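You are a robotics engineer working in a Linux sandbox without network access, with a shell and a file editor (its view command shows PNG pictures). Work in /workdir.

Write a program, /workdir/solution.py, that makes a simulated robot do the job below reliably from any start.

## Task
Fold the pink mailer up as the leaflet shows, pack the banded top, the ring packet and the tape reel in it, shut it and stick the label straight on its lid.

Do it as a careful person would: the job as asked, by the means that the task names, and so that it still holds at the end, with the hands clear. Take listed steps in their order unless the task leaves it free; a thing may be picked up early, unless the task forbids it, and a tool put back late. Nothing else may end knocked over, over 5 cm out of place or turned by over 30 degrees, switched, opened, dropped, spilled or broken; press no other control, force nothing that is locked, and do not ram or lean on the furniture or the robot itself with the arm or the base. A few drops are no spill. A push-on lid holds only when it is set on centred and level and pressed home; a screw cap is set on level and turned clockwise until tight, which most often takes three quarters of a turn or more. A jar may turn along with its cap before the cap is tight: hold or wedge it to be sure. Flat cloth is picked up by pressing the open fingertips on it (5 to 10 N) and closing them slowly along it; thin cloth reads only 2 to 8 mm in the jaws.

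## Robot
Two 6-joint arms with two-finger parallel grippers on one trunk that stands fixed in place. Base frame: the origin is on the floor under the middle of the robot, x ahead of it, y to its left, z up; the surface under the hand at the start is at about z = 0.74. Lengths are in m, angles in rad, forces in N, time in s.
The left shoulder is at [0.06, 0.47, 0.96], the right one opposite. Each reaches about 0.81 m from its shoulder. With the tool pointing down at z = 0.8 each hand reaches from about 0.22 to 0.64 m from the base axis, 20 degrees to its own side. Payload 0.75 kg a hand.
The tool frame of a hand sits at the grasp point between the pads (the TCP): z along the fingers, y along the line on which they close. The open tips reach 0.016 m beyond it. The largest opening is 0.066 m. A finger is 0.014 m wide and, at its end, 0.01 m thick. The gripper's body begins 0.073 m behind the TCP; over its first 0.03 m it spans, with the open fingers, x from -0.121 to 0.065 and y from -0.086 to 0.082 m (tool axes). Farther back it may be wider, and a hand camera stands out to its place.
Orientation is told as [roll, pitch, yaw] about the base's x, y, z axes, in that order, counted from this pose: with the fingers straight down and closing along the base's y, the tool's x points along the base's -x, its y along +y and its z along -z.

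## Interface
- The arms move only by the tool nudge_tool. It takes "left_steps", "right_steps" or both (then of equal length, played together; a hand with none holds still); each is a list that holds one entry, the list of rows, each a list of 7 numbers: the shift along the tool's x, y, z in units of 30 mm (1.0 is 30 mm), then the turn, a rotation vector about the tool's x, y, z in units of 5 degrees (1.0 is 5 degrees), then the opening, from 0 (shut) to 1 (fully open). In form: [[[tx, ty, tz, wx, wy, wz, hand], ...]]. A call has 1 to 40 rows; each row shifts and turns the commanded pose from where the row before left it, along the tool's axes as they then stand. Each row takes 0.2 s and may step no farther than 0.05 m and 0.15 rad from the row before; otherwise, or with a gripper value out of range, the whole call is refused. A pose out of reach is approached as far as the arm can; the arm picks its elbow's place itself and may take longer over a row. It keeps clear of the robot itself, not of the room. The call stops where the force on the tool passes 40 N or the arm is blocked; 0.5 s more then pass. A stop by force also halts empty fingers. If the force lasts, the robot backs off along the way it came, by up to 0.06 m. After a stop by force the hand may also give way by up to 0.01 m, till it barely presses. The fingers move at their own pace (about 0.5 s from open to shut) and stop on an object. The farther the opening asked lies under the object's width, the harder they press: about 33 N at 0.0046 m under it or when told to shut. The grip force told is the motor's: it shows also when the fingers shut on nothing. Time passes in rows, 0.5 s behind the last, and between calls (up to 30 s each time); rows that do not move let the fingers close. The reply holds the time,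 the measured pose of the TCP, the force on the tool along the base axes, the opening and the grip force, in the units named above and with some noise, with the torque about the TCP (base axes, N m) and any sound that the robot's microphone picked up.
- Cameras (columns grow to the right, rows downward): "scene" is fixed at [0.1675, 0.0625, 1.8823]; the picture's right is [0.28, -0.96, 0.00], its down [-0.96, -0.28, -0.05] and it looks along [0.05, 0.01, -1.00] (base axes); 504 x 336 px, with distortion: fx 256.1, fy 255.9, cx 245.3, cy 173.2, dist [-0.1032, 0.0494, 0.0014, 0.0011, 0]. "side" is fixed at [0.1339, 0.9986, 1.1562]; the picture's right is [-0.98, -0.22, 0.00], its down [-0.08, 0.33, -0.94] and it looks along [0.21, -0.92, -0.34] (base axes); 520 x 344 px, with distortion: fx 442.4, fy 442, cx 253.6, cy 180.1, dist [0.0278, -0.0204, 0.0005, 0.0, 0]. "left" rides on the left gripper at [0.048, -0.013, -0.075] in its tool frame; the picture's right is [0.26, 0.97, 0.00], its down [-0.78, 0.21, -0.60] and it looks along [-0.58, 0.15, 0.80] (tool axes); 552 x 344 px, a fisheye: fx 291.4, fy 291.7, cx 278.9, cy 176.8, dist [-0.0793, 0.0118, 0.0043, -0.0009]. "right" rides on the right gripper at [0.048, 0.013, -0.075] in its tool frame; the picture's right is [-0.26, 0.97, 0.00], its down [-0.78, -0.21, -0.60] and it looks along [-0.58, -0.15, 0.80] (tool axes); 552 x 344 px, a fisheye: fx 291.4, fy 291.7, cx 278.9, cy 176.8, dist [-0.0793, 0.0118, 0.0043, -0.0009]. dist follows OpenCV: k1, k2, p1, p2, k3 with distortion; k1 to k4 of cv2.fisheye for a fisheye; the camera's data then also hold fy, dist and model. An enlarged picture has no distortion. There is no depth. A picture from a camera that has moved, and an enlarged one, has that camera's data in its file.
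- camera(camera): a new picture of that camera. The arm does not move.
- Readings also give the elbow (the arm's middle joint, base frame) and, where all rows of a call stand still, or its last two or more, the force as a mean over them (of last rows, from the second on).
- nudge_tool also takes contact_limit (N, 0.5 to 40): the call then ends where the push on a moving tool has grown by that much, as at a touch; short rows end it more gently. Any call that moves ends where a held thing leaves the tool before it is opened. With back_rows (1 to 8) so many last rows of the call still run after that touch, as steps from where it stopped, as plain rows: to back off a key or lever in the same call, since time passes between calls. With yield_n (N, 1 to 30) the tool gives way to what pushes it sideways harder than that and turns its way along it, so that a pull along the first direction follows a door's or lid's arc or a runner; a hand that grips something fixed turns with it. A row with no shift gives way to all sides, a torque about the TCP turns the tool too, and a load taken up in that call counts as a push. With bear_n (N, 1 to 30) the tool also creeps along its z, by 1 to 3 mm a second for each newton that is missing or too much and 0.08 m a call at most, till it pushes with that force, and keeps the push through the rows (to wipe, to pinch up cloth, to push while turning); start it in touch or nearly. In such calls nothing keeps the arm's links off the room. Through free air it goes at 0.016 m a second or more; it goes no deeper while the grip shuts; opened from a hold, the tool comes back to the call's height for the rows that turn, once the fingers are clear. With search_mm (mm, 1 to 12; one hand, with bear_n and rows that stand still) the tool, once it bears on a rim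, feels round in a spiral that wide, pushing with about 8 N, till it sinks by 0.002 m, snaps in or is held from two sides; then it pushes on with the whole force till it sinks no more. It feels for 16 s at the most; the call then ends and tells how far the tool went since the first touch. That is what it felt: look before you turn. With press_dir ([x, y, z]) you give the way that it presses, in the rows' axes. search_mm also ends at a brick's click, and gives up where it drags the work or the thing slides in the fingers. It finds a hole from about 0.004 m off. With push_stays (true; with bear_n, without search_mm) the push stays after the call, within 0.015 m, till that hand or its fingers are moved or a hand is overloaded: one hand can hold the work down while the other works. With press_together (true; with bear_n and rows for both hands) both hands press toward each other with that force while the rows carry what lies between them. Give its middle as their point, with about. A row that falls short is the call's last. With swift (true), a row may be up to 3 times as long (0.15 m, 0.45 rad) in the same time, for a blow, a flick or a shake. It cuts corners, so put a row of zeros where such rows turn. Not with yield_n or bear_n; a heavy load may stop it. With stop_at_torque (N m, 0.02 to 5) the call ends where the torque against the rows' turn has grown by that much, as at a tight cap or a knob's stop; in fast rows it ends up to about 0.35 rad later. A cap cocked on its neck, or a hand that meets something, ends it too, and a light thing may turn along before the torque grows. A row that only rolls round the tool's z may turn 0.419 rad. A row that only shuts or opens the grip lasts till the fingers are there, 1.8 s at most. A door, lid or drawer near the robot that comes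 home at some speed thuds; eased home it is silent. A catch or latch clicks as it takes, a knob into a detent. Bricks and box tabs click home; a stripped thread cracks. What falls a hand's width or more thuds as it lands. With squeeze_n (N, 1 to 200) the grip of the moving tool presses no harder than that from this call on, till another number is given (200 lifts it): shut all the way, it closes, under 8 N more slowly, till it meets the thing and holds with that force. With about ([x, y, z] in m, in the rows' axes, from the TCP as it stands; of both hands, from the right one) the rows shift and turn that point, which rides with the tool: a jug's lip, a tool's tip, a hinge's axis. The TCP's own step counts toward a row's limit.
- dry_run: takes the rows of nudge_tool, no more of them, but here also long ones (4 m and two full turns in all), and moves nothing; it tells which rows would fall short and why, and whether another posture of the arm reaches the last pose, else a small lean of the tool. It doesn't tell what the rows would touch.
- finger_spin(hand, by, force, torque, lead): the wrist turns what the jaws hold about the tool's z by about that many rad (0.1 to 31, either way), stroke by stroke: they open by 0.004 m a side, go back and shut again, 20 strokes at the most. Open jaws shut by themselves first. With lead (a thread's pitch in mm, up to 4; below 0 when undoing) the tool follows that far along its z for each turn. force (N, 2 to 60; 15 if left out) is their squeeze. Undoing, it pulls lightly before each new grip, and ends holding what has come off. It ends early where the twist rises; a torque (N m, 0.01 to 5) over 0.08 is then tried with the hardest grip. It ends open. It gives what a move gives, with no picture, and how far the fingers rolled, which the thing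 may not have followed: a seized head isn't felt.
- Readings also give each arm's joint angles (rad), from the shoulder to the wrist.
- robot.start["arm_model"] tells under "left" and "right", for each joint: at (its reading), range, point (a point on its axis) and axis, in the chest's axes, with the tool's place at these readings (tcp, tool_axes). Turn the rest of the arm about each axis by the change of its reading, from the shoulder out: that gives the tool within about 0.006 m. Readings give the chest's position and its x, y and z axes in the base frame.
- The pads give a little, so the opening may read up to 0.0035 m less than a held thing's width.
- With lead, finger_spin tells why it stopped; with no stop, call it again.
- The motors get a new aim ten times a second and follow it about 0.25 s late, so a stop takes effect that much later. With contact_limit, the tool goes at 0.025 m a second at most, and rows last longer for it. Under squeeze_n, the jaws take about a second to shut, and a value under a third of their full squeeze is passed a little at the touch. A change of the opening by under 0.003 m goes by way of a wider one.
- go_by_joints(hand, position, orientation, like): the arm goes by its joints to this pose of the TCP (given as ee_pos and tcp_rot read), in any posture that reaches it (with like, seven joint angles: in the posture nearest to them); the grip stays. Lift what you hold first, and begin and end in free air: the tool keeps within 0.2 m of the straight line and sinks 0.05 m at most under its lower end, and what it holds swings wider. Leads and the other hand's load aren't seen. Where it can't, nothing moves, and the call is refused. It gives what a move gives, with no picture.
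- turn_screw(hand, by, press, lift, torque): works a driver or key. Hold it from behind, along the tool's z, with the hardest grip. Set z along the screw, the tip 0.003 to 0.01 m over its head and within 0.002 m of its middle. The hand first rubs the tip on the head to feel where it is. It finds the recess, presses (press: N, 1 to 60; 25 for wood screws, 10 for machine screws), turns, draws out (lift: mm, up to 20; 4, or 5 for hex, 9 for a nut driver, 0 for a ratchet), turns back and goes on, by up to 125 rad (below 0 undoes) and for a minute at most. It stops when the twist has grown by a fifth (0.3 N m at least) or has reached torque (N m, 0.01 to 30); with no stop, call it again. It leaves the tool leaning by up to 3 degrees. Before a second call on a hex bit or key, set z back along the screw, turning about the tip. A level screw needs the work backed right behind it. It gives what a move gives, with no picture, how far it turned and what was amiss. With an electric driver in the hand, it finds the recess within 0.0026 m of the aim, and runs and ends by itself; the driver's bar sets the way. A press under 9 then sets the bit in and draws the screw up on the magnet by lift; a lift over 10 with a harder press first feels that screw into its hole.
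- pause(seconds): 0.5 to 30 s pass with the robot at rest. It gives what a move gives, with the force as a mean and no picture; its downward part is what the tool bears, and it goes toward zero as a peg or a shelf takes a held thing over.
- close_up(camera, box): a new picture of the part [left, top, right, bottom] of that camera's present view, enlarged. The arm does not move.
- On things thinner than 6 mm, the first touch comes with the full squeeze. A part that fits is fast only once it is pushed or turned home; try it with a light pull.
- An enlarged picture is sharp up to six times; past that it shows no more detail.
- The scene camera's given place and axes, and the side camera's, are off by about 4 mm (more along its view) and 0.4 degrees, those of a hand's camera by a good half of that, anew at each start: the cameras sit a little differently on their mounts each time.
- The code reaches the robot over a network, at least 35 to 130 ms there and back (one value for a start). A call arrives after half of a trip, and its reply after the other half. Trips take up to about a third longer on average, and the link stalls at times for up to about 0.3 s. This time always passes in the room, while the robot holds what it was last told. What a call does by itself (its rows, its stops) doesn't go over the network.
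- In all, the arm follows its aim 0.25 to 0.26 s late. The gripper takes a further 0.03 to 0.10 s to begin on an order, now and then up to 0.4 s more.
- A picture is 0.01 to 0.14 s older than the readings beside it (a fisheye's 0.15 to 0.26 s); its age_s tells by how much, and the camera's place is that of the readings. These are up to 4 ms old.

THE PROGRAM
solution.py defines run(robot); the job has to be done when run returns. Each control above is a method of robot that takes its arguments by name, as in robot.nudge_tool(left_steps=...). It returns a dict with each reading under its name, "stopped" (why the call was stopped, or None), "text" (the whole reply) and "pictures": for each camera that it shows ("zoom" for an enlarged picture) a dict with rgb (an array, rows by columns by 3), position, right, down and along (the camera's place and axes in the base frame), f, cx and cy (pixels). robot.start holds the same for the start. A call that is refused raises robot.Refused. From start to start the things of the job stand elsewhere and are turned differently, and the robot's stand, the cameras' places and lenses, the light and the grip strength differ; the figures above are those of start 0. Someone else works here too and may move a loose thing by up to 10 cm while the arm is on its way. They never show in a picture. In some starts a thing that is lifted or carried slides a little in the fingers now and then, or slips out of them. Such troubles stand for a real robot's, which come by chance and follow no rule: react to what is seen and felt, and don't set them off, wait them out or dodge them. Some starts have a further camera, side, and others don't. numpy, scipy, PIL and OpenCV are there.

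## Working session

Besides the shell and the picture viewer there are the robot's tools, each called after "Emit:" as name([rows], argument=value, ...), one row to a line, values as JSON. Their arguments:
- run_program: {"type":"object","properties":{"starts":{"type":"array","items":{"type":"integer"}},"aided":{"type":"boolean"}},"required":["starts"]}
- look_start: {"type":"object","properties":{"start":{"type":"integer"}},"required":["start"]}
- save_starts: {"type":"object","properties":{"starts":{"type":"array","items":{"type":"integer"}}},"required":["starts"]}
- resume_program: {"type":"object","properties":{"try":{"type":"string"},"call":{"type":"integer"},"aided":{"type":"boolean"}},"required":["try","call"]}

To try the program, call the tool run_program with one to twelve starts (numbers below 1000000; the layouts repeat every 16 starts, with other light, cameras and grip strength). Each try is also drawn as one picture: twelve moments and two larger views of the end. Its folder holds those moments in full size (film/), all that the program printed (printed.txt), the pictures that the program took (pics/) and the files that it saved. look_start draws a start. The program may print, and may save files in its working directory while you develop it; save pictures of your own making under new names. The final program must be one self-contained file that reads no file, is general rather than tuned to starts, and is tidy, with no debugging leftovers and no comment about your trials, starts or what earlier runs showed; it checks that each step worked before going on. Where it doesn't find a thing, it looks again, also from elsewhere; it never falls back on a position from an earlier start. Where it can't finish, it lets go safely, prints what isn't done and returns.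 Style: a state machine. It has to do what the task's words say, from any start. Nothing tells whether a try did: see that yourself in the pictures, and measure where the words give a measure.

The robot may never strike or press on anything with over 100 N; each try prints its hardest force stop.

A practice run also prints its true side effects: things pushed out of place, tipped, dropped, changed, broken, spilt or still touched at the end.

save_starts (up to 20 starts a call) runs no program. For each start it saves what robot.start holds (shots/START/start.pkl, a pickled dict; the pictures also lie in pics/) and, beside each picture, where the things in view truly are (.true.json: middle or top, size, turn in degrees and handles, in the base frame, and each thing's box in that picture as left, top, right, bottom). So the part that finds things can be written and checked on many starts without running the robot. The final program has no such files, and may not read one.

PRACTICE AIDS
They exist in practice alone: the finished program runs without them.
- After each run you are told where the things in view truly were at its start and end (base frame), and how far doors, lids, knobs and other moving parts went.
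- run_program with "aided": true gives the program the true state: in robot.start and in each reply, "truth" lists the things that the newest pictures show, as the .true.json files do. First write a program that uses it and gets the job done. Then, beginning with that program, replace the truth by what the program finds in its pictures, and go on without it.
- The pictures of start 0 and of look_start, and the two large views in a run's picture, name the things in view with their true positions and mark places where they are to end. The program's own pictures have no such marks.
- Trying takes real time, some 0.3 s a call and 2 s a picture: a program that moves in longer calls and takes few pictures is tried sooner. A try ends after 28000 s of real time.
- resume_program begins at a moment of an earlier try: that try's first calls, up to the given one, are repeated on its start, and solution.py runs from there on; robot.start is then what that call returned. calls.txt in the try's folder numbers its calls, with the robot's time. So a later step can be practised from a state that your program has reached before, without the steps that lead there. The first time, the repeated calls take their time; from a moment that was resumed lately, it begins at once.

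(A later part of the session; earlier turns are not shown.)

```bash
cd /workdir && cat t22.py; python t22.py 'runs/09[3-5]*' | cut -c1-220; python t22.py 'runs/101*' | cut -c1-220
```

```text
import glob,re,sys
for d in sorted(glob.glob(sys.argv[1])):
    try: L=open(d+'/trace.txt').read().split('\n'); notes=open(d+'/notes.txt').read()
    except: continue
    clicks=[int(x) for x in re.findall(r'\[(\d+)\].*heard.*click',notes)]
    out=None
    for l in L:
        if '>fly_die<roll_flap' in l:
            if out: print(out)
            out=d[5:]+' '; k=0; BF=re.findall(r' ([BF]\d+)',l); out+=''.join(BF)
        elif out and ' roll_flap' in l:
            k+=1
            if k==1: h='L' if re.search(r'L\(-2',l) else 'R'; out+=' '+h; continue
            m=re.search(h+r'\((-?\d+),(-?\d+),(-?\d+)\) e\(\S+\) F\((-?\d+),(-?\d+),(-?\d+)\) w(\d+)',l)
            g=lambda n:(re.search(' '+h+n+r'(\d+)',l) or [0,'?'])[1]
            if k in(2,3,4,6,7,8) or k>8: out+=' |%s%s w%s Fz%s %s/%s/%s'%('*'*(int(l.split()[0]) in clicks),abs(int(m[1])),m[3],m[6],g('O'),g('T'),g('I'))
    if out: print(out[:330])
094_start22 B85F82 L |67 w21 Fz4 90/88/64 |81 w22 Fz-8 90/70/110 |*81 w15 Fz10 90/81/99 |76 w103 Fz-5 90/80/99
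094_start22 B84F82 R |65 w19 Fz4 90/89/66 |80 w20 Fz-10 90/69/111 |*80 w14 Fz11 90/81/100 |78 w102 Fz-5 90/80/99
094_start25 B81F85 L |67 w20 Fz3 90/76/78 |79 w23 Fz-7 90/69/111 |81 w11 Fz8 90/75/105 |80 w22 Fz-1 90/73/107 |81 w11 Fz10 90/75/105 |74 w20 Fz2 90/74/105 |80 w23 Fz-2 90/74/107 |81 w11 Fz10 90/75/105 |74 w21 Fz3 90/74/1
094_start25 B80F84 L |68 w19 Fz2 90/74/105 |79 w23 Fz-1 90/73/107 |81 w9 Fz8 90/76/104 |80 w22 Fz-1 90/74/106 |81 w9 Fz9 90/77/103 |74 w20 Fz2 90/76/103 |80 w21 Fz-1 90/75/105 |82 w10 Fz9 90/78/103 |74 w20 Fz2 90/76/103 
094_start25 B80F84 L |67 w18 Fz2 90/77/103 |80 w21 Fz-2 90/76/105 |81 w11 Fz9 90/78/102 |80 w21 Fz-3 90/76/104 |81 w13 Fz8 90/78/102 |74 w21 Fz2 90/77/102 |81 w22 Fz-2 90/76/104 |82 w10 Fz9 90/79/101 |75 w20 Fz1 90/78/10
094_start25 B80F84 L |67 w19 Fz3 90/80/100 |79 w21 Fz-2 90/80/100 |81 w11 Fz8 90/80/101 |80 w21 Fz-3 90/78/102 |81 w12 Fz8 90/78/102 |75 w20 Fz2 90/78/102 |80 w22 Fz-3 90/78/103 |82 w11 Fz8 90/79/102 |75 w21 Fz1 90/78/10
094_start26 B82F81 L |67 w20 Fz3 91/84/68 |80 w22 Fz-7 90/70/110 |*82 w12 Fz10 90/81/100 |78 w101 Fz-5 90/80/100
094_start26 B81F81 R |65 w20 Fz4 91/85/68 |80 w21 Fz-3 90/70/110 |*80 w15 Fz12 90/81/99 |79 w101 Fz-5 90/80/99
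095_start32 B82F84 L |65 w22 Fz4 90/83/70 |80 w22 Fz-1 90/69/111 |81 w14 Fz12 90/79/101 |79 w100 Fz-5 90/78/101 |*75 w75 Fz27 90/84/95 |79 w99 Fz-2 90/84/96
095_start32 B83F83 R |67 w19 Fz5 90/90/64 |80 w22 Fz-10 90/69/111 |*80 w12 Fz10 90/83/98 |77 w103 Fz-5 90/82/97
095_start33 B80F84 L |66 w18 Fz4 89/78/75 |78 w22 Fz-10 90/70/110 |79 w12 Fz9 90/71/109 |80 w101 Fz-5 ?/42/64 |72 w77 Fz24 50/38/80 |79 w100 Fz-4 50/40/64 |73 w72 Fz6 50/68/49
095_start33 B75F83 L |69 w21 Fz5 38/88/8 |86 w28 Fz0 36/105/? |96 w11 Fz17 19/115/? |79 w100 Fz-5 14/80/7 |83 w52 Fz2 14/80/7 |77 w102 Fz-3 14/80/7 |70 w30 Fz0 14/80/7 |72 w18 Fz17 14/80/7 |73 w22 Fz3 14/80/7 |78 w101 Fz
095_start33 B67F60 L |60 w31 Fz20 48/101/15 |82 w37 Fz7 36/94/24 |83 w16 Fz17 27/88/32 |78 w102 Fz-5 16/?/7 |75 w67 Fz24 16/?/7 |78 w101 Fz-3 16/?/7 |83 w28 Fz-1 16/80/7 |83 w19 Fz20 16/80/7 |75 w19 Fz2 16/?/7 |79 w99 Fz
095_start35 B84F84 L |67 w19 Fz3 90/92/63 |79 w24 Fz-8 90/70/110 |*80 w12 Fz11 90/84/96 |79 w102 Fz-5 90/83/96
095_start35 B84F84 R |65 w20 Fz3 90/93/60 |78 w22 Fz-9 90/70/110 |*78 w16 Fz12 90/82/99 |79 w102 Fz-4 90/81/98
095_start36 B83F84 L |66 w21 Fz3 90/87/66 |79 w23 Fz-7 90/70/110 |*81 w18 Fz10 90/80/100 |79 w101 Fz-4 90/80/100
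095_start36 B82F83 R |65 w21 Fz4 90/87/65 |78 w24 Fz-8 90/69/111 |*81 w11 Fz8 90/84/96 |77 w104 Fz-5 90/83/96
095_start37 B77F83 L |66 w19 Fz4 90/91/63 |80 w21 Fz-9 90/69/111 |*81 w12 Fz9 90/81/100 |78 w101 Fz-5 90/80/100
095_start37 B73F83 R |68 w35 Fz-3 88/78/58 |70 w24 Fz5 91/88/63 |84 w25 Fz-7 90/70/110 |78 w23 Fz2 90/80/99 |79 w106 Fz-4 90/80/100
095_start39 B82F84 L |68 w17 Fz2 89/86/70 |79 w21 Fz-8 90/70/110 |80 w16 Fz10 90/80/101 |78 w101 Fz-5 90/79/101 |*74 w75 Fz23 90/86/93 |78 w101 Fz-2 90/86/93
095_start39 B82F84 R |67 w19 Fz4 90/88/64 |81 w23 Fz-8 90/69/111 |*81 w14 Fz11 90/83/98 |78 w102 Fz-4 90/82/98
095_start40 B85F84 L |67 w18 Fz3 90/92/61 |80 w21 Fz-9 90/69/111 |*80 w14 Fz11 90/81/99 |78 w101 Fz-4 90/80/99
095_start40 B84F84 R |67 w17 Fz3 90/92/62 |80 w21 Fz-10 90/69/111 |*81 w13 Fz10 90/82/98 |77 w103 Fz-5 90/82/98
095_start41 B82F82 L |66 w22 Fz3 90/82/69 |79 w23 Fz-8 90/68/112 |80 w13 Fz9 90/79/101 |79 w102 Fz-5 90/78/101 |*75 w74 Fz23 90/84/96 |79 w100 Fz-2 90/83/96
095_start41 B81F81 R |68 w16 Fz3 90/84/71 |80 w21 Fz-8 90/69/111 |*81 w13 Fz9 90/80/100 |77 w101 Fz-5 90/79/100
095_start43 B84F84 L |66 w17 Fz2 90/90/64 |79 w20 Fz-7 90/70/110 |*80 w16 Fz10 90/81/100 |78 w101 Fz-3 90/80/99
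095_start43 B83F83 R |67 w19 Fz3 89/92/61 |80 w24 Fz-8 90/70/110 |*80 w15 Fz11 90/84/96 |78 w104 Fz-4 ?/83/96
095_start46 B84F83 L |67 w18 Fz4 90/91/62 |80 w23 Fz-8 90/70/110 |*81 w14 Fz10 90/83/98 |79 w101 Fz-4 90/82/98
095_start47 B81F83 L |66 w21 Fz5 90/81/71 |80 w24 Fz-7 90/70/110 |81 w14 Fz12 90/79/101 |77 w102 Fz-5 90/78/102 |*75 w74 Fz21 90/82/97 |79 w102 Fz-3 90/82/97
095_start47 B81F82 R |64 w22 Fz3 90/85/67 |79 w24 Fz-4 90/69/111 |79 w23 Fz6 90/71/108 |78 w101 Fz-3 90/69/109 |74 w75 Fz26 90/70/109 |78 w101 Fz-2 ?/44/65 |66 w75 Fz4 55/65/51
101_start60 B79F80 L |69 w18 Fz2 89/79/77 |80 w23 Fz-7 90/68/112 |81 w11 Fz8 90/71/109 |78 w101 Fz-5 71/44/68 |71 w79 Fz25 49/40/79 |79 w131 Fz-5 ?/40/64
101_start60 B84F83 L |50 w75 Fz4 92/42/63
101_start61 B80F80 L |68 w18 Fz3 89/80/75 |81 w21 Fz-8 90/69/111 |82 w13 Fz10 90/72/108 |77 w103 Fz-5 90/71/108 |75 w75 Fz27 90/80/100 |77 w132 Fz-4 90/77/102
101_start61 B91F91 L |67 w17 Fz3 90/75/104 |81 w24 Fz-2 90/74/106 |*81 w11 Fz10 90/80/100 |78 w100 Fz-5 90/79/100
101_start61 B84F84 R |64 w19 Fz3 90/92/62 |77 w21 Fz-9 90/70/110 |*78 w12 Fz10 90/84/97 |78 w101 Fz-5 90/83/96
101_start62 B80F80 L |67 w19 Fz5 90/79/74 |81 w23 Fz-9 90/70/110 |82 w13 Fz10 90/71/109 |79 w102 Fz-5 ?/41/63 |70 w79 Fz25 49/38/80 |79 w131 Fz-4 ?/40/63
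101_start62 B84F83 L |84 w68 Fz5 57/43/74
101_start62 B83F83 L |87 w74 Fz0 62/38/78
101_start62 B83F83 L |97 w72 Fz6 59/42/75
101_start63 B82F80 L |66 w19 Fz5 90/79/74 |79 w24 Fz-9 90/69/111 |80 w13 Fz11 90/76/104 |78 w102 Fz-4 90/75/104 |*76 w75 Fz29 90/82/97 |78 w130 Fz-6 90/82/98
101_start63 B81F81 R |66 w20 Fz3 90/84/70 |80 w22 Fz-8 90/69/111 |81 w20 Fz3 90/70/110 |80 w104 Fz-4 ?/44/64 |72 w79 Fz24 50/40/78 |79 w134 Fz-4 ?/42/64
101_start63 B81F88 R |51 w89 Fz2 91/43/64
101_start63 B89F88 R |65 w28 Fz1 89/63/89 |78 w25 Fz0 90/69/111 |79 w23 Fz8 90/71/109 |78 w101 Fz-4 90/72/108 |*74 w76 Fz26 90/94/86 |79 w132 Fz-3 ?/94/?
101_start64 B81F79 L |67 w19 Fz3 89/78/76 |80 w22 Fz-8 90/69/111 |81 w10 Fz10 90/73/107 |79 w101 Fz-5 ?/40/63 |73 w79 Fz26 48/39/80 |80 w130 Fz-6 ?/40/63
101_start64 B84F84 L |80 w81 Fz2 64/40/63
101_start64 B83F84 L |82 w75 Fz4 60/38/79
101_start64 B84F84 L |101 w73 Fz5 58/45/73
101_start65 B79F79 L |65 w20 Fz4 89/79/75 |79 w22 Fz-8 90/70/110 |80 w13 Fz13 90/71/110 |79 w103 Fz-4 ?/41/64 |72 w77 Fz26 47/39/79 |79 w132 Fz-5 ?/40/64
101_start65 B85F83 L |71 w73 Fz0 66/34/81
101_start65 B84F83 L |88 w74 Fz5 58/39/78
101_start65 B85F83 L |94 w73 Fz0 57/52/66
101_start66 B80F80 L |69 w20 Fz3 90/79/73 |82 w22 Fz-9 90/70/110 |83 w12 Fz9 90/74/106 |79 w102 Fz-5 90/73/106 |76 w71 Fz21 90/80/100 |79 w132 Fz-4 90/78/102
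101_start66 B91F91 L |69 w19 Fz5 90/73/107 |82 w21 Fz-1 90/73/107 |*83 w9 Fz9 90/80/100 |78 w103 Fz-5 90/79/101
101_start66 B84F83 R |68 w19 Fz3 90/92/63 |80 w22 Fz-10 90/70/110 |*81 w12 Fz9 90/83/98 |79 w102 Fz-5 90/82/97
101_start67 B83F82 L |67 w18 Fz4 90/86/69 |80 w21 Fz-8 90/69/111 |*81 w12 Fz11 90/83/98 |78 w100 Fz-4 90/82/98
101_start67 B83F83 R |67 w27 Fz-2 90/89/59 |67 w23 Fz4 90/90/63 |81 w25 Fz-8 90/70/110 |74 w24 Fz2 90/82/98 |79 w105 Fz-4 ?/82/98
101_start69 B81F81 L |65 w20 Fz3 90/77/76 |79 w22 Fz-8 90/70/110 |81 w12 Fz9 90/73/107 |78 w101 Fz-5 ?/40/64 |72 w78 Fz26 48/40/78 |78 w130 Fz-5 ?/40/63
101_start69 B84F84 L |94 w65 Fz1 44/50/66
101_start69 B84F84 L |82 w73 Fz6 62/37/80
101_start69 B84F84 L
101_start70 B78F83 L |69 w17 Fz2 89/79/77 |81 w20 Fz-8 90/70/110 |81 w13 Fz10 90/70/110 |79 w100 Fz-5 ?/42/64 |70 w77 Fz24 41/42/79 |79 w131 Fz-5 ?/42/64
101_start70 B84F84 L |71 w24 Fz5 16/124/42 |82 w26 Fz-4 16/121/46 |92 w5 Fz4 24/95/36 |81 w101 Fz-5 31/73/22 |75 w67 Fz22 31/73/22 |79 w131 Fz-4 ?/73/22
```

```bash
cd /workdir && sed -n 1,330p src/a_base.py
```

```text
"""Fold a roll-end mailer, pack three goods in it, shut it and label it."""
import re
from collections import Counter
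from contextlib import suppress

import cv2
import numpy as np
from scipy.ndimage import map_coordinates
from scipy.optimize import least_squares
from scipy.spatial.transform import Rotation

MM = 0.001
TABLE = 0.74
HANDS = ("left", "right")
SIGN = {"left": -1, "right": 1}
EX, EY, EZ = np.eye(3)
DOWN = np.diag([-1.0, 1.0, -1.0])


class Trouble(Exception):
    """A step that could not be done."""


class Refusal(Trouble):
    """A move that the robot refused or cannot make."""


def require(condition, complaint):
    if not condition:
        raise Trouble(complaint)


def other(hand):
    return "left" if hand == "right" else "right"


def vec(*x):
    return np.array(x, float)


def unit(v):
    v = np.asarray(v, float)
    return v / (np.linalg.norm(v, axis=-1, keepdims=True) + 1e-12)


def turn(v):
    return Rotation.from_rotvec(v).as_matrix()


def turn_of(R):
    return Rotation.from_matrix(R).as_rotvec()


def rot_y(a):
    c, s = np.cos(a), np.sin(a)
    return np.array([[c, 0, s], [0, 1, 0], [-s, 0, c]])


def rot_z(a):
    c, s = np.cos(a), np.sin(a)
    return np.array([[c, -s, 0], [s, c, 0], [0, 0, 1]])


def wrap(a, period=2 * np.pi):
    return (a + period / 2) % period - period / 2


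def ramp(x, zero, one):
    return np.clip((x - zero) / (one - zero), 0, 1)


def corners(low, high, z):
    return np.array([(x, y, z) for x in (low[0], high[0]) for y in (low[1], high[1])], float)


def cuboid(low, high):
    return np.r_[corners(low, high, low[2]), corners(low, high, high[2])]


def sind(a):
    return np.sin(np.radians(a))


def cosd(a):
    return np.cos(np.radians(a))


# ---------------------------------------------------------------- arms

class Arm:
    """Kinematics of one arm, with its joints' offsets, sag and friction. Poses are those of the fingertips."""

    UPPER = vec(0.05955, 0, 0.3)
    FOREARM, TO_TCP, TO_TIP = 0.3, 0.1997, 0.2157
    LOW = vec(-3.05, -1.81, 0.04, -3.05, -1.83, -3.05)
    HIGH = vec(3.05, 1.22, 3.10, 3.05, 2.19, 3.05)
    STIFFNESS = vec(80, 265, 340, 30, 90, 30)
    PLAY = vec(2.5, 0, 0, 3, 3.5, 3.3) * 1e-3
    # The gripper's rail, camera and bracket, then its fingers and the wrist, as boxes in the tool's axes (mm).
    PARTS = np.array([((-30, -86, -117), (30, 86, -89)), ((35, -30, -115), (66, 30, -88)),
                      ((-121, -25, -160), (-35, 25, -113)), ((-20, -55, -90), (20, 55, -10)),
                      ((-45, -45, -260), (45, 45, -113))])

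    def __init__(self, hand, start):
        self.hand, self.side = hand, SIGN[hand]
        self.shoulder = np.array(start["chest position"]) + vec(0.06, -0.47 * self.side, 0)
        self.mirror = vec(self.side, 1, 1, self.side, 1, self.side)
        self.offset = np.zeros(6)
        self.mount = np.zeros(6)
        self.lag = np.array([[0, 3.7, 3.3, 12, 7, 0], [0, 0.7, -0.2, 12, 7, 0]]) * 1e-3
        self.lag_samples = np.ones((2, 6))
        self.bias = np.zeros(6)
        self.lean = np.zeros(6)
        self.travel = np.zeros(6)
        self.force = np.zeros(3)
        self.grip = 1.0
        self.read(start)
        self.aim = self.q.copy()
        self.command = self.q.copy()

    def read(self, reply):
        self.reading = np.delete(reply[self.hand + "_joint angles"], 2)
        self.width = reply[self.hand + "_width"]
        self.load = np.array(reply[self.hand + "_force"])

    @property
    def q(self):
        return self.reading + self.offset

    def chain(self, q, length=TO_TIP):
        q = q * self.mirror
        R0 = rot_z(q[0])
        R1 = R0 @ rot_y(q[1])
        elbow = self.shoulder + R1 @ self.UPPER
        R2 = R1 @ rot_y(q[2])
        wrist = elbow + R2[:, 2] * self.FOREARM
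        R3 = R2 @ rot_z(q[3])
        R = R3 @ rot_y(q[4]) @ rot_z(q[5])
        points = np.array([self.shoulder, self.shoulder, elbow, wrist, wrist, wrist])
        axes = np.array([EZ, R0[:, 1], R0[:, 1], R2[:, 2], R3[:, 1], R[:, 2]]) * self.mirror[:, None]
        return wrist + R[:, 2] * length, R, points, axes

    def pose(self, q=None):
        return self.chain(self.q if q is None else q)[:2]

    def solve(self, p, R, near):
        """Joint angles for a pose, in the posture nearest to `near`; None if there are none."""
        w = p - R[:, 2] * self.TO_TIP - self.shoulder
        upper, d = np.linalg.norm(self.UPPER), np.linalg.norm(w)
        if not 0.1 < d < upper + self.FOREARM - 1e-4:
            return None
        crook = np.arctan2(self.UPPER[0], self.UPPER[2])
        bend = np.arccos((d * d - upper ** 2 - self.FOREARM ** 2) / (2 * upper * self.FOREARM))
        lift = np.arctan2(self.FOREARM * np.sin(bend), upper + self.FOREARM * np.cos(bend))
        q0, q1, q2 = np.arctan2(w[1], w[0]), np.arctan2(np.hypot(w[0], w[1]), w[2]) - lift - crook, bend + crook
        W = (rot_z(q0) @ rot_y(q1 + q2)).T @ R
        q3, q4, q5 = np.arctan2(W[1, 2], W[0, 2]), np.arccos(np.clip(W[2, 2], -1, 1)), np.arctan2(W[2, 1], -W[2, 0])
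        both = [vec(q0, q1, q2, q3, q4, q5) * self.mirror,
                vec(q0, q1, q2, wrap(q3 + np.pi), -q4, wrap(q5 + np.pi)) * self.mirror]
        q = min(both, key=lambda x: np.abs(x - near).sum())
        return q if (q > self.LOW).all() and (q < self.HIGH).all() else None

    def reach(self, p, R, near):
        q = self.solve(p, R, near)
        if q is None:
            raise Refusal("the %s hand cannot reach a pose it needs" % self.hand)
        return q

    def hulls(self):
        """Sets of points, each of which encloses a part of the arm."""
        p, R, joints, _ = self.chain(self.q)
        thick = cuboid([-0.04] * 3, [0.04] * 3)
        return [p + cuboid(*part) * MM @ R.T for part in self.PARTS] + [np.r_[joints[2] + thick, joints[3] + thick]]

    def weight(self, q):
        """The torques that gravity puts on the joints."""
        p, R, points, axes = self.chain(q)
        masses = ((0.8, (points[1] + points[2]) / 2, 1), (0.7, (points[2] + 2 * points[3]) / 3, 2),
                  (0.3, points[3], 3), (0.9, p - 0.126 * R[:, 2] - 0.01 * R[:, 0], 5))
        torque = np.zeros(6)
        for mass, centre, last in masses:
            torque[:last + 1] += (np.cross(centre - points, -9.81 * mass * EZ) * axes).sum(1)[:last + 1]
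        return torque

    def trail(self, q, lean):
        """How far the joints rest from their command, having last moved in the directions `lean`."""
        return self.weight(q) * (self.lag[0] * (1 - lean) + self.lag[1] * (1 + lean)) / 2 - self.PLAY * lean

    def learn(self):
        """Refine the shoulder's and the elbow's friction from a move that has just ended in free air."""
        for j in (1, 2):
            if abs(self.travel[j]) > 0.015:
                k = int(self.travel[j] > 0)
                self.lag_samples[k, j] += 1
                seen = (self.reading[j] - self.command[j]) / self.weight(self.q)[j]
                self.lag[k, j] += (seen - self.lag[k, j]) / min(self.lag_samples[k, j], 8)

    def halted(self):
        """After a stop the arm is left where it stands, pushing on nothing."""
        self.command, self.aim = self.reading - self.trail(self.q, 0), self.q
        self.force, self.lean, self.bias = np.zeros(3), np.zeros(6), np.zeros(6)

    def row_to(self, q, grip, force):
        """The row that brings the joints to q and pushes with `force`, with sag and friction allowed for."""
        step = q - self.aim
        self.lean = np.clip(self.lean + step / 0.002, -1, 1)
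        self.travel = np.where(self.travel * step < 0, 0, self.travel) + step
        p, _, points, axes = self.chain(q)
        push = (np.cross(p - points, force) * axes).sum(1) / self.STIFFNESS
        command = q - self.offset - self.trail(q, self.lean) - self.bias + push
        p0, R0 = self.chain(self.command, self.TO_TCP)[:2]
        p1, R1 = self.chain(command, self.TO_TCP)[:2]
        self.aim, self.command, self.grip, self.force = q, command, grip, force
        return [*(R0.T @ (p1 - p0) / 0.03), *(np.degrees(turn_of(R0.T @ R1)) / 5), float(grip)]


# ---------------------------------------------------------------- pictures

class View:
    """A picture with the place of its camera."""

    def __init__(self, picture):
        self.data = {k: v for k, v in picture.items() if k != "rgb"}
        self.rgb = picture["rgb"]
        u, _, vt = np.linalg.svd(np.array([picture["right"], picture["down"], picture["along"]]).T)
        self.R, self.t = u @ vt, np.array(picture["position"])
        self.told = self.R, self.t
        smooth = cv2.GaussianBlur(self.rgb.astype(np.float32), (0, 0), 0.7)
        self.light = smooth.mean(2)
        self.pink = (smooth[..., 0] - smooth[..., 1]) / (self.light + 20)
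        self.dark = 0.47 * np.percentile(self.light, 88)
        bright = self.light > self.dark
        excess = self.pink - np.percentile(self.pink[self.light > 1.6 * self.dark], 20)
        pink = excess > np.interp(self.light / self.dark, [0.9, 1.2, 1.7], [0.25, 0.16, 0.085])
        self.evidence = np.where(pink, 1.0, -1.0 * bright).astype(np.float32)
        self.blocked = np.zeros_like(self.evidence)

    def project(self, P, R=None, t=None):
        X = (np.asarray(P) - (self.t if t is None else t)) @ (self.R if R is None else R)
        d, k = self.data, self.data.get("dist")
        if d.get("model") == "fisheye":
            r = np.hypot(X[..., 0], X[..., 1]) + 1e-12
            a = np.minimum(np.arctan2(r, X[..., 2]), 1.4)
            s = a * (1 + k[0] * a ** 2 + k[1] * a ** 4 + k[2] * a ** 6 + k[3] * a ** 8) / r
            x, y = X[..., 0] * s, X[..., 1] * s
        else:
            z = np.maximum(X[..., 2], 1e-3)
            x, y = X[..., 0] / z, X[..., 1] / z
            if d.get("model") == "radial":
                r2 = x * x + y * y
                s = 1 + k[0] * r2 + k[1] * r2 ** 2 + k[4] * r2 ** 3
                x, y = (x * s + 2 * k[2] * x * y + k[3] * (r2 + 2 * x * x),
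                        y * s + k[2] * (r2 + 2 * y * y) + 2 * k[3] * x * y)
        return np.stack([d["f"] * x + d["cx"], d.get("fy", d["f"]) * y + d["cy"]], -1)

    def hide(self, hulls):
        """Disregard what is not pink within the outlines of these sets of points."""
        mask = np.zeros(self.light.shape, np.uint8)
        for points in hulls:
            cv2.fillConvexPoly(mask, cv2.convexHull(np.clip(self.project(points), -9000, 9000).astype(np.int32)), 1)
        hidden = (mask > 0) & (self.evidence < 1)
        self.evidence[hidden], self.blocked = 0, hidden.astype(np.float32)

    def inside(self, q, margin=2):
        h, w = self.light.shape
        return (q[..., 0] > margin) & (q[..., 0] < w - 1 - margin) & (q[..., 1] > margin) & (q[..., 1] < h - 1 - margin)

    @staticmethod
    def sample(image, q):
        return map_coordinates(image, [q[..., 1], q[..., 0]], order=1, mode="nearest")

    def pink_edges(self, q, normal, reach):
        """For each pixel q: how far along its normal the pink ends, and whether it does."""
        s, k = np.arange(-reach - 2.5, reach + 2.51, 0.5), 5
        xy = q[:, None] + normal[:, None] * s[None, :, None]
        pink, light = self.sample(self.pink, xy), self.sample(self.light, xy)
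        ends = np.maximum(*(self.sample(self.evidence, xy + gap * normal[:, None]) for gap in (2, 5))) < 0.5
        beyond = (light > 0.9 * self.dark) & (self.sample(self.blocked, xy) < 0.5) & ends
        drop = (pink[:, :-2 * k] - pink[:, 2 * k:]) * beyond[:, 2 * k:] * (light[:, :-2 * k] > 0.75 * self.dark)
        first, rows = np.argmax(drop - 0.0005 * np.abs(s[k:-k]), 1), np.arange(len(q))
        step = (pink * (light + 20))[rows[:, None], first[:, None] + np.arange(2 * k + 1)]
        share = np.clip((step - step[:, -1:]) / (step[:, :1] - step[:, -1:] + 1e-6), 0, 1).sum(1)
        return s[first] + 0.5 * (share - 0.5), self.inside(xy).all(1) & (drop[rows, first] > 0.075)

    def match_outline(self, P, N, reach):
        """Which points P of a flat outline with normals N show as an edge, with the edge's pixels and normals."""
        q = self.project(P)
        along = self.project(P + np.cross(N, EZ) * MM) - q
        normal = unit(np.stack([along[:, 1], -along[:, 0]], 1))
        normal *= np.sign((normal * (self.project(P + N * MM) - q)).sum(1))[:, None]
        shift, seen = self.pink_edges(q, normal, reach)
        seen &= (P - self.t) @ self.R[:, 2] > 0.03
        return seen, (q + normal * shift[:, None])[seen], normal[seen]


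# ---------------------------------------------------------------- the flat blank
# The mailer's frame: u to its right, v to its back, w up, in mm from the middle of the floor's underside.

CARD = 2.7
BLANK_HALF = [
    [(0, -110.6), (5.6, -112.2), (9.5, -115.8), (11, -121.3), (80, -121.3)],
    [(81, -119.4), (99.2, -118.1), (124, -103.8), (124, -55.8), (120, -51.5)],
    [(125, -50.4), (156.3, -50.4)], [(157, -46.3), (232.8, -43), (232.8, -11)],
    [(232.8, 11), (232.8, 43), (157, 46.3)], [(156.3, 50.4), (125, 50.4)],
    [(120, 52), (124, 56.5), (124, 104), (99.4, 118.5), (82, 119.6)],
    [(76, 125), (82, 125.7), (93, 129.3), (103.4, 134.7), (113.8, 142), (125, 152.4), (135.2, 164.2), (135.2, 187),
     (73, 210)],
    [(67, 219), (67, 262), (65.3, 269.8), (60.5, 277), (53.5, 281.6), (45.5, 283.3), (0, 283.3)]]


def blank_outline(step=4):
    P, N = [], []
    for line in BLANK_HALF:
        for a, b in zip(np.array(line), np.array(line[1:])):
            n, d = max(1, int(np.linalg.norm(b - a) / step)), unit(b - a)
            for t in (np.arange(n) + 0.5) / n:
                u, v = a + (b - a) * t
                P += [(u, v, CARD), (-u, v, CARD)]
                N += [(d[1], -d[0], 0), (-d[1], -d[0], 0)]
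    return np.array(P), np.array(N)


class Place:
    """Where the mailer stands: the middle of its floor, and its turn from square to the robot."""

    def __init__(self, x, y, yaw):
        self.x = vec(x, y, yaw)
        self.origin, self.R = vec(x, y, TABLE), rot_z(yaw - np.pi / 2)

    def at(self, P):
```

```bash
cd /workdir && cat t23.py; python t23.py 'runs/101*' | cut -c1-260; python t23.py 'runs/095*' | cut -c1-260
```

```text
import glob,re,sys
for d in sorted(glob.glob(sys.argv[1])):
    L=open(d+'/trace.txt').read().split('\n'); out=[]; last=None; B=F='?'; on=False
    for l in L:
        if not l: continue
        fn=l.split()[2].strip('>:').split('<')[0]
        if 'erect' in l: on=True
        if 'pick' in l and on: break
        b=re.search(r' B(\d+)',l); f=re.search(r' F(\d+)',l)
        B=b[1] if b else B; F=f[1] if f else F
        if on and (B,F)!=last: out.append('%s:%s %s/%s'%(l.split()[0],fn[:7],B,F))
        last=(B,F)
    print(d[5:],'; '.join(out)[:900])
101_start60 219:erect 93/66; 220:erect 84/66; 223:erect 84/93; 224:erect 84/83; 236:stand_f 79/83; 237:park 79/80; 241:roll_fl 79/79; 251:withdra 78/79; 269:erect 84/79; 272:erect 84/90; 274:look_as 84/83; 279:erect 84/90; 281:look_as 84/83; 286:roll_fl 84/82;
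101_start61 177:erect 93/68; 178:erect 88/68; 181:erect 88/93; 182:erect 88/85; 195:park 80/80; 199:roll_fl 80/79; 210:withdra 80/80; 228:erect 91/80; 231:erect 91/91; 238:roll_fl 91/85; 243:park 90/84; 273:stand_f 84/84; 283:park 83/84
101_start62 196:erect 93/66; 197:erect 84/66; 200:erect 84/93; 201:erect 84/83; 213:stand_f 84/80; 214:park 80/80; 218:roll_fl 80/79; 229:withdra 79/79; 247:erect 84/79; 250:erect 84/93; 252:look_as 84/83; 257:erect 84/93; 259:look_as 84/83; 271:withdra 83/83;
101_start63 202:erect 93/66; 203:erect 85/66; 206:erect 85/93; 207:erect 85/83; 219:stand_f 85/80; 220:park 82/80; 224:roll_fl 82/79; 231:park 81/80; 257:stand_f 81/81; 293:erect 81/88; 304:withdra 82/88; 322:erect 89/88
101_start64 177:erect 92/68; 178:erect 84/68; 181:erect 84/93; 182:erect 84/84; 194:stand_f 81/84; 195:park 81/79; 210:withdra 80/79; 228:erect 85/79; 231:erect 85/90; 233:look_as 84/84; 243:withdra 83/84; 261:erect 83/90; 263:look_as 83/84; 274:park 84/84; 28
101_start65 189:erect 85/67; 192:erect 85/92; 193:erect 85/83; 205:stand_f 85/79; 206:park 79/79; 210:roll_fl 79/78; 221:withdra 78/78; 239:erect 85/78; 242:erect 85/90; 244:look_as 85/83; 263:pin 84/83; 270:erect 84/90; 272:look_as 84/83; 282:withdra 85/83; 3
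101_start66 210:erect 93/67; 211:erect 86/67; 214:erect 86/91; 215:erect 86/83; 227:stand_f 80/83; 228:park 80/80; 261:erect 91/80; 264:erect 91/91; 271:roll_fl 91/84; 276:park 88/83; 302:park 84/83
101_start67 167:erect 93/68; 168:erect 85/68; 171:erect 85/93; 172:erect 85/85; 184:stand_f 83/85; 185:park 83/82; 194:park 82/82; 218:stand_f 82/83; 219:stand_f 83/83
101_start68 
101_start69 187:erect 63/67; 189:erect 84/67; 192:erect 84/93; 193:erect 84/84; 205:stand_f 81/84; 206:park 81/81; 210:roll_fl 81/80; 221:withdra 80/80; 222:withdra 80/81; 239:erect 84/81; 242:erect 84/90; 244:look_as 84/84; 270:erect 84/90; 272:look_as 84/84;
101_start70 190:erect 84/67; 193:erect 84/93; 194:erect 84/84; 206:stand_f 78/84; 207:park 78/83; 222:withdra 77/82; 241:erect 84/82; 244:erect 84/93; 246:look_as 84/84; 251:roll_fl 84/65; 252:roll_fl 84/56; 253:roll_fl 84/50; 255:roll_fl 84/67; 256:roll_fl 84
101_start71 
095_start32 181:erect 93/68; 182:erect 84/68; 185:erect 84/93; 186:erect 84/84; 199:park 82/84; 210:park 81/83; 268:withdra 82/83; 293:stand_f 83/83
095_start33 238:erect 84/70; 241:erect 84/92; 242:erect 84/84; 255:park 80/84; 259:roll_fl 80/83; 272:park 75/83; 286:roll_fl 75/56; 290:roll_fl 75/69; 293:roll_fl 75/50; 294:roll_fl 75/36; 295:roll_fl 75/50; 296:roll_fl 75/61; 297:roll_fl 75/55; 298:roll_fl 7
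095_start34 
095_start35 180:erect 93/67; 181:erect 84/67; 184:erect 84/93; 185:erect 84/84; 207:park 84/83; 223:pinch_f 84/84
095_start36 174:erect 93/69; 175:erect 85/69; 178:erect 85/93; 179:erect 85/84; 191:stand_f 83/84; 196:roll_fl 83/83; 201:park 82/83; 234:withdra 81/83; 268:stand_f 82/83
095_start37 179:erect 78/67; 182:erect 78/93; 183:erect 78/83; 196:park 77/83; 205:park 73/83; 248:park 73/82; 266:erect 74/82; 311:erect 74/83
095_start39 177:erect 93/68; 178:erect 85/68; 181:erect 85/93; 182:erect 85/84; 195:park 82/84; 206:park 81/84; 220:pin 82/84; 244:park 82/83
095_start40 200:erect 93/67; 201:erect 85/67; 204:erect 85/93; 205:erect 85/84; 227:park 84/84; 263:roll_fl 84/83
095_start41 175:erect 93/69; 176:erect 84/69; 179:erect 84/93; 180:erect 84/82; 192:stand_f 82/82; 197:roll_fl 82/81; 204:park 81/81
095_start43 182:erect 93/68; 183:erect 86/68; 186:erect 86/93; 187:erect 86/84; 199:stand_f 84/84; 209:park 83/84; 240:stand_f 83/83
095_start46 190:erect 93/67; 191:erect 84/67; 194:erect 84/93; 195:erect 84/83; 217:park 83/83
095_start47 172:erect 93/67; 173:erect 85/67; 176:erect 85/93; 177:erect 85/83; 190:park 81/83; 194:roll_fl 81/82; 201:park 80/82; 229:stand_f 81/82; 246:withdra 81/84; 247:withdra 82/84
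```

```bash
cd /workdir && awk '/== .* erect_walls/{p=1} /== .* roll_side/{if(p){exit}} p' runs/101_start64/notes.txt | cut -c1-200;  awk '$1>=150 && $1<=188' runs/101_start64/trace.txt | cut -c1-220
```

```text
== [169] t383 erect_walls left flap 84
  [171] look (1,0,0) 0.93 B64 F67 || B63 F68 RBE78 RFE72 | box(-3,5,2) y0.0 t0
  [174] ASIDE (2,-2,0) 0.83 B64 F66 || B63 F68 LW3 RBE78 RFE72 | box(-5,3,2) y-0.3 t0
  [185] ASIDE (-1,-1,0) 0.69 B85 F83 || B84 F84 LW6 RBE78 RFE72 | box(-6,4,2) y-0.3 t0
== [185] t414 raise_side left
  [187] look (-1,0,0) 0.97 B85 || B84 F84 RBE78 RFE72 | box(-4,5,2) y0.0 t0
  [196] look (1,0,1) 0.97 B82 LO42 || B81 F79 RBE78 RFE72 | box(-4,4,2) y-0.9 t0
150 t337 >park<hands_off: L(-133,12,7) e(1,2,1) F(-1,1,20) w66 | B63 F67 LI20 LW3 RBE78 | box(-4,7,1) y-0.4 t0 
151 t339 unpin<hands_off: L(-133,12,7) e(1,1,1) F(-5,-7,9) w66 | B63 F67 LI20 LW3 RBE78 | box(-4,8,2) y-0.3 t0 
152 t341 unpin<hands_off: L(-133,11,95) e(0,-1,-2) F(0,0,-6) w66 | B63 F67 LI20 LW3 | box(-4,8,2) y-0.3 t0 
153 t343 >park<hands_off:  | LI20 RFE72 | box(-4,8,2) y-0.3 t0 
155 t346 >pin<hold: R(144,0,101) e(-270,115,-186) F(4,-6,2) w4 | B63 F67 RBE78 RFE72 | box(-4,5,2) y-0.2 t0 
156 t348 pin<hold: R(143,-1,15) e(1,-1,-1) F(3,-6,4) w66 | B63 F67 RBE78 RFE72 | box(-4,5,2) y-0.2 t0 
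157 t350 pin<hold: R(142,1,5) e(0,1,-1) F(2,-3,18) w66 | B63 F67 RBE78 RFE72 | box(-4,5,2) y-0.2 t0 
159 t353 >push_ear<fold_ears: L(-175,80,81) e(247,189,-209) F(-3,-9,2) w66 R(142,1,5) e(-1,1,-1) F(2,-3,20) w66 | LI20 LW3 RBE78 RFE72 | box(-3,5,2) y-0.3 t0 
160 t355 push_ear<fold_ears: L(-115,80,6) e(-2,0,0) F(-6,-10,7) w0 R(142,1,5) e(-1,1,-1) F(2,-2,19) w66 | LI20 LW3 RBE78 RFE72 | box(-3,5,2) y-0.3 t0 
161 t359 push_ear<fold_ears: L(-71,26,25) e(-2,0,-2) F(-7,-4,3) w0 R(142,1,5) e(-1,1,-1) F(3,-2,19) w66 | B83 LBE121 RBE78 RFE72 RO5 | box(-3,4,9) y0.7 t5 
162 t362 push_ear<fold_ears: L(-153,35,46) e(-1,1,-2) F(4,6,-7) w0 R(142,1,5) e(-1,1,-1) F(4,-3,19) w66 | LBE63 LI18 LW3 RBE78 RFE72 | box(-3,5,2) y0.7 t0 
163 t364 push_ear<fold_ears: L(-114,-79,6) e(-1,-1,-2) F(-3,-2,5) w0 R(142,1,5) e(-1,1,-1) F(2,-2,19) w66 | F67 LI18 RBE78 RFE72 | box(-3,5,2) y0.7 t0 
164 t368 push_ear<fold_ears: L(-72,-30,24) e(2,-7,-2) F(-7,-3,3) w0 R(142,1,5) e(0,2,-1) F(3,-2,19) w66 | F81 LBE63 LFE136 RBE78 RFE72 RO4 | box(-3,6,7) y-0.3 t4 
165 t370 push_ear<fold_ears: L(-147,-30,48) e(1,1,0) F(5,5,-6) w0 R(142,1,5) e(0,2,-1) F(2,-2,21) w66 | LBE63 LFE72 LI18 RBE78 RFE72 | box(-3,6,2) y-0.3 t0 
166 t372 spread_ears<fold_ears: L(-124,0,22) e(-2,0,0) F(-3,-4,3) w41 R(142,1,5) e(0,2,-1) F(2,-2,20) w66 | LBE63 LFE72 LI18 RBE78 RFE72 | box(-3,6,2) y-0.3 t0 
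167 t374 spread_ears<fold_ears: L(-52,2,18) e(0,-1,0) F(-7,-5,5) w41 R(142,1,5) e(0,2,-1) F(2,-2,19) w66 | B72 F74 LBE142 LFE148 RBE78 RFE72 | box(-3,6,2) y-0.3 t0 
168 t378 spread_ears<fold_ears: L(-48,1,18) e(4,-2,0) F(-6,-5,3) w57 R(142,1,5) e(0,2,-1) F(2,-3,20) w66 | B66 F63 LBE150 LFE160 RBE78 RFE72 | box(-3,6,2) y-0.3 t0 
169 t383 spread_ears<fold_ears: L(-169,-22,97) e(1,-2,-3) F(4,5,-5) w4 R(142,1,5) e(-1,2,-1) F(2,-2,19) w66 | LBE78 LFE71 LI18 RBE78 RFE72 | box(-3,6,2) y-0.3 t0 
170 t386 >park<hold: R(142,1,5) e(-1,2,-1) F(3,-2,19) w66 | B63 F68 RBE78 RFE72 | box(-3,6,2) y-0.3 t0 
172 t388 >look_aside<erect_walls: L(-185,-2,240) e(237,114,-46) F(-3,-7,-1) w4 R(142,1,5) e(-1,2,-1) F(2,-2,18) w66 | B63 F68 LW3 RBE78 RFE72 | box(-3,5,2) y0.0 t0 top(-377,-17,17) y-94 t0 packet(-489,-106,8) y176 t0 ree
173 t390 look_aside<erect_walls: L(-183,0,241) e(1,2,1) F(-1,-1,1) w66 R(142,1,5) e(-1,2,-1) F(1,-2,19) w66 | B63 F68 LW3 RBE78 RFE72 | box(-3,5,2) y0.0 t0 top(-377,-17,17) y-94 t0 packet(-489,-106,8) y176 t0 reel(-373,-
175 t392 >erect<erect_walls: L(-213,132,157) e(-28,135,-83) F(-2,-13,1) w66 R(142,-1,5) e(-1,2,-1) F(2,-3,19) w66 | B63 F68 LW3 RBE78 RFE72 | box(-4,3,2) y0.0 t0 
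176 t395 erect<erect_walls: L(-84,119,69) e(2,-2,-2) F(-5,-14,4) w0 R(142,-1,5) e(-1,2,-1) F(1,-2,18) w66 | B63 LBE78 LW3 RBE78 RFE72 | box(-4,3,2) y0.0 t0 
177 t398 erect<erect_walls: L(-87,54,91) e(-1,1,0) F(6,12,-6) w0 R(142,-1,5) e(-1,2,-1) F(2,-2,19) w66 | B92 LBE78 LW6 RBE78 RFE72 | box(-4,3,2) y0.0 t0 
178 t402 erect<erect_walls: L(-211,91,168) e(0,0,-1) F(3,7,-4) w0 R(142,-1,5) e(-1,2,-1) F(1,-2,18) w66 | B84 F68 LI18 LW6 RBE78 RFE72 | box(-4,3,2) y0.0 t0 
179 t403 >erect<erect_walls: L(-93,-99,157) e(118,-191,-13) F(7,5,-2) w0 R(142,-1,5) e(-1,2,-1) F(1,-1,18) w66 | B84 F68 LFE71 LW6 RBE78 RFE72 | box(-4,3,2) y0.0 t0 
180 t406 erect<erect_walls: L(-36,-101,50) e(-1,0,0) F(-5,-4,3) w0 R(142,-1,5) e(-1,2,-1) F(2,-3,18) w66 | F68 LBE78 LFE71 RBE78 RFE72 | box(-4,3,2) y0.0 t0 
181 t408 erect<erect_walls: L(-34,-59,61) e(1,-4,-2) F(-8,-8,2) w0 R(142,-1,5) e(-1,2,-1) F(1,-1,18) w66 | B84 F93 LBE78 LFE71 RBE78 RFE72 | box(-4,3,3) y0.0 t1 
182 t411 erect<erect_walls: L(-94,-80,171) e(1,0,-1) F(6,5,-3) w0 R(142,-1,5) e(-1,2,-1) F(2,-2,18) w66 | B84 F84 LFE71 LW6 RBE78 RFE72 | box(-4,3,2) y0.0 t0 
183 t412 >look_aside<erect_walls: L(-183,0,231) e(-88,79,60) F(0,0,-4) w0 R(142,-1,5) e(-1,2,-1) F(2,-2,19) w66 | B84 F84 LW6 RBE78 RFE72 | box(-4,3,2) y0.0 t0 top(-377,-19,17) y-94 t0 packet(-489,-108,8) y176 t0 reel(-3
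184 t414 look_aside<erect_walls: L(-182,0,233) e(1,0,2) F(1,1,-3) w66 R(142,-1,5) e(-1,2,-1) F(1,-2,18) w66 | B84 F84 LW6 RBE78 RFE72 | box(-4,3,2) y0.0 t0 top(-377,-19,17) y-94 t0 packet(-489,-108,8) y176 t0 reel(-373,-
186 t417 >park<hold: R(142,0,5) e(-1,2,-1) F(2,-2,18) w66 | B84 F84 RBE78 RFE72 | box(-4,4,2) y0.0 t0 
188 t419 >pinch_flap<raise_side: L(-217,-23,94) e(204,89,-197) F(-4,-6,2) w66 R(142,1,5) e(-1,2,-1) F(0,-1,18) w66 | LI18 LW6 RBE78 RFE72 | box(-4,5,2) y0.0 t0 
```

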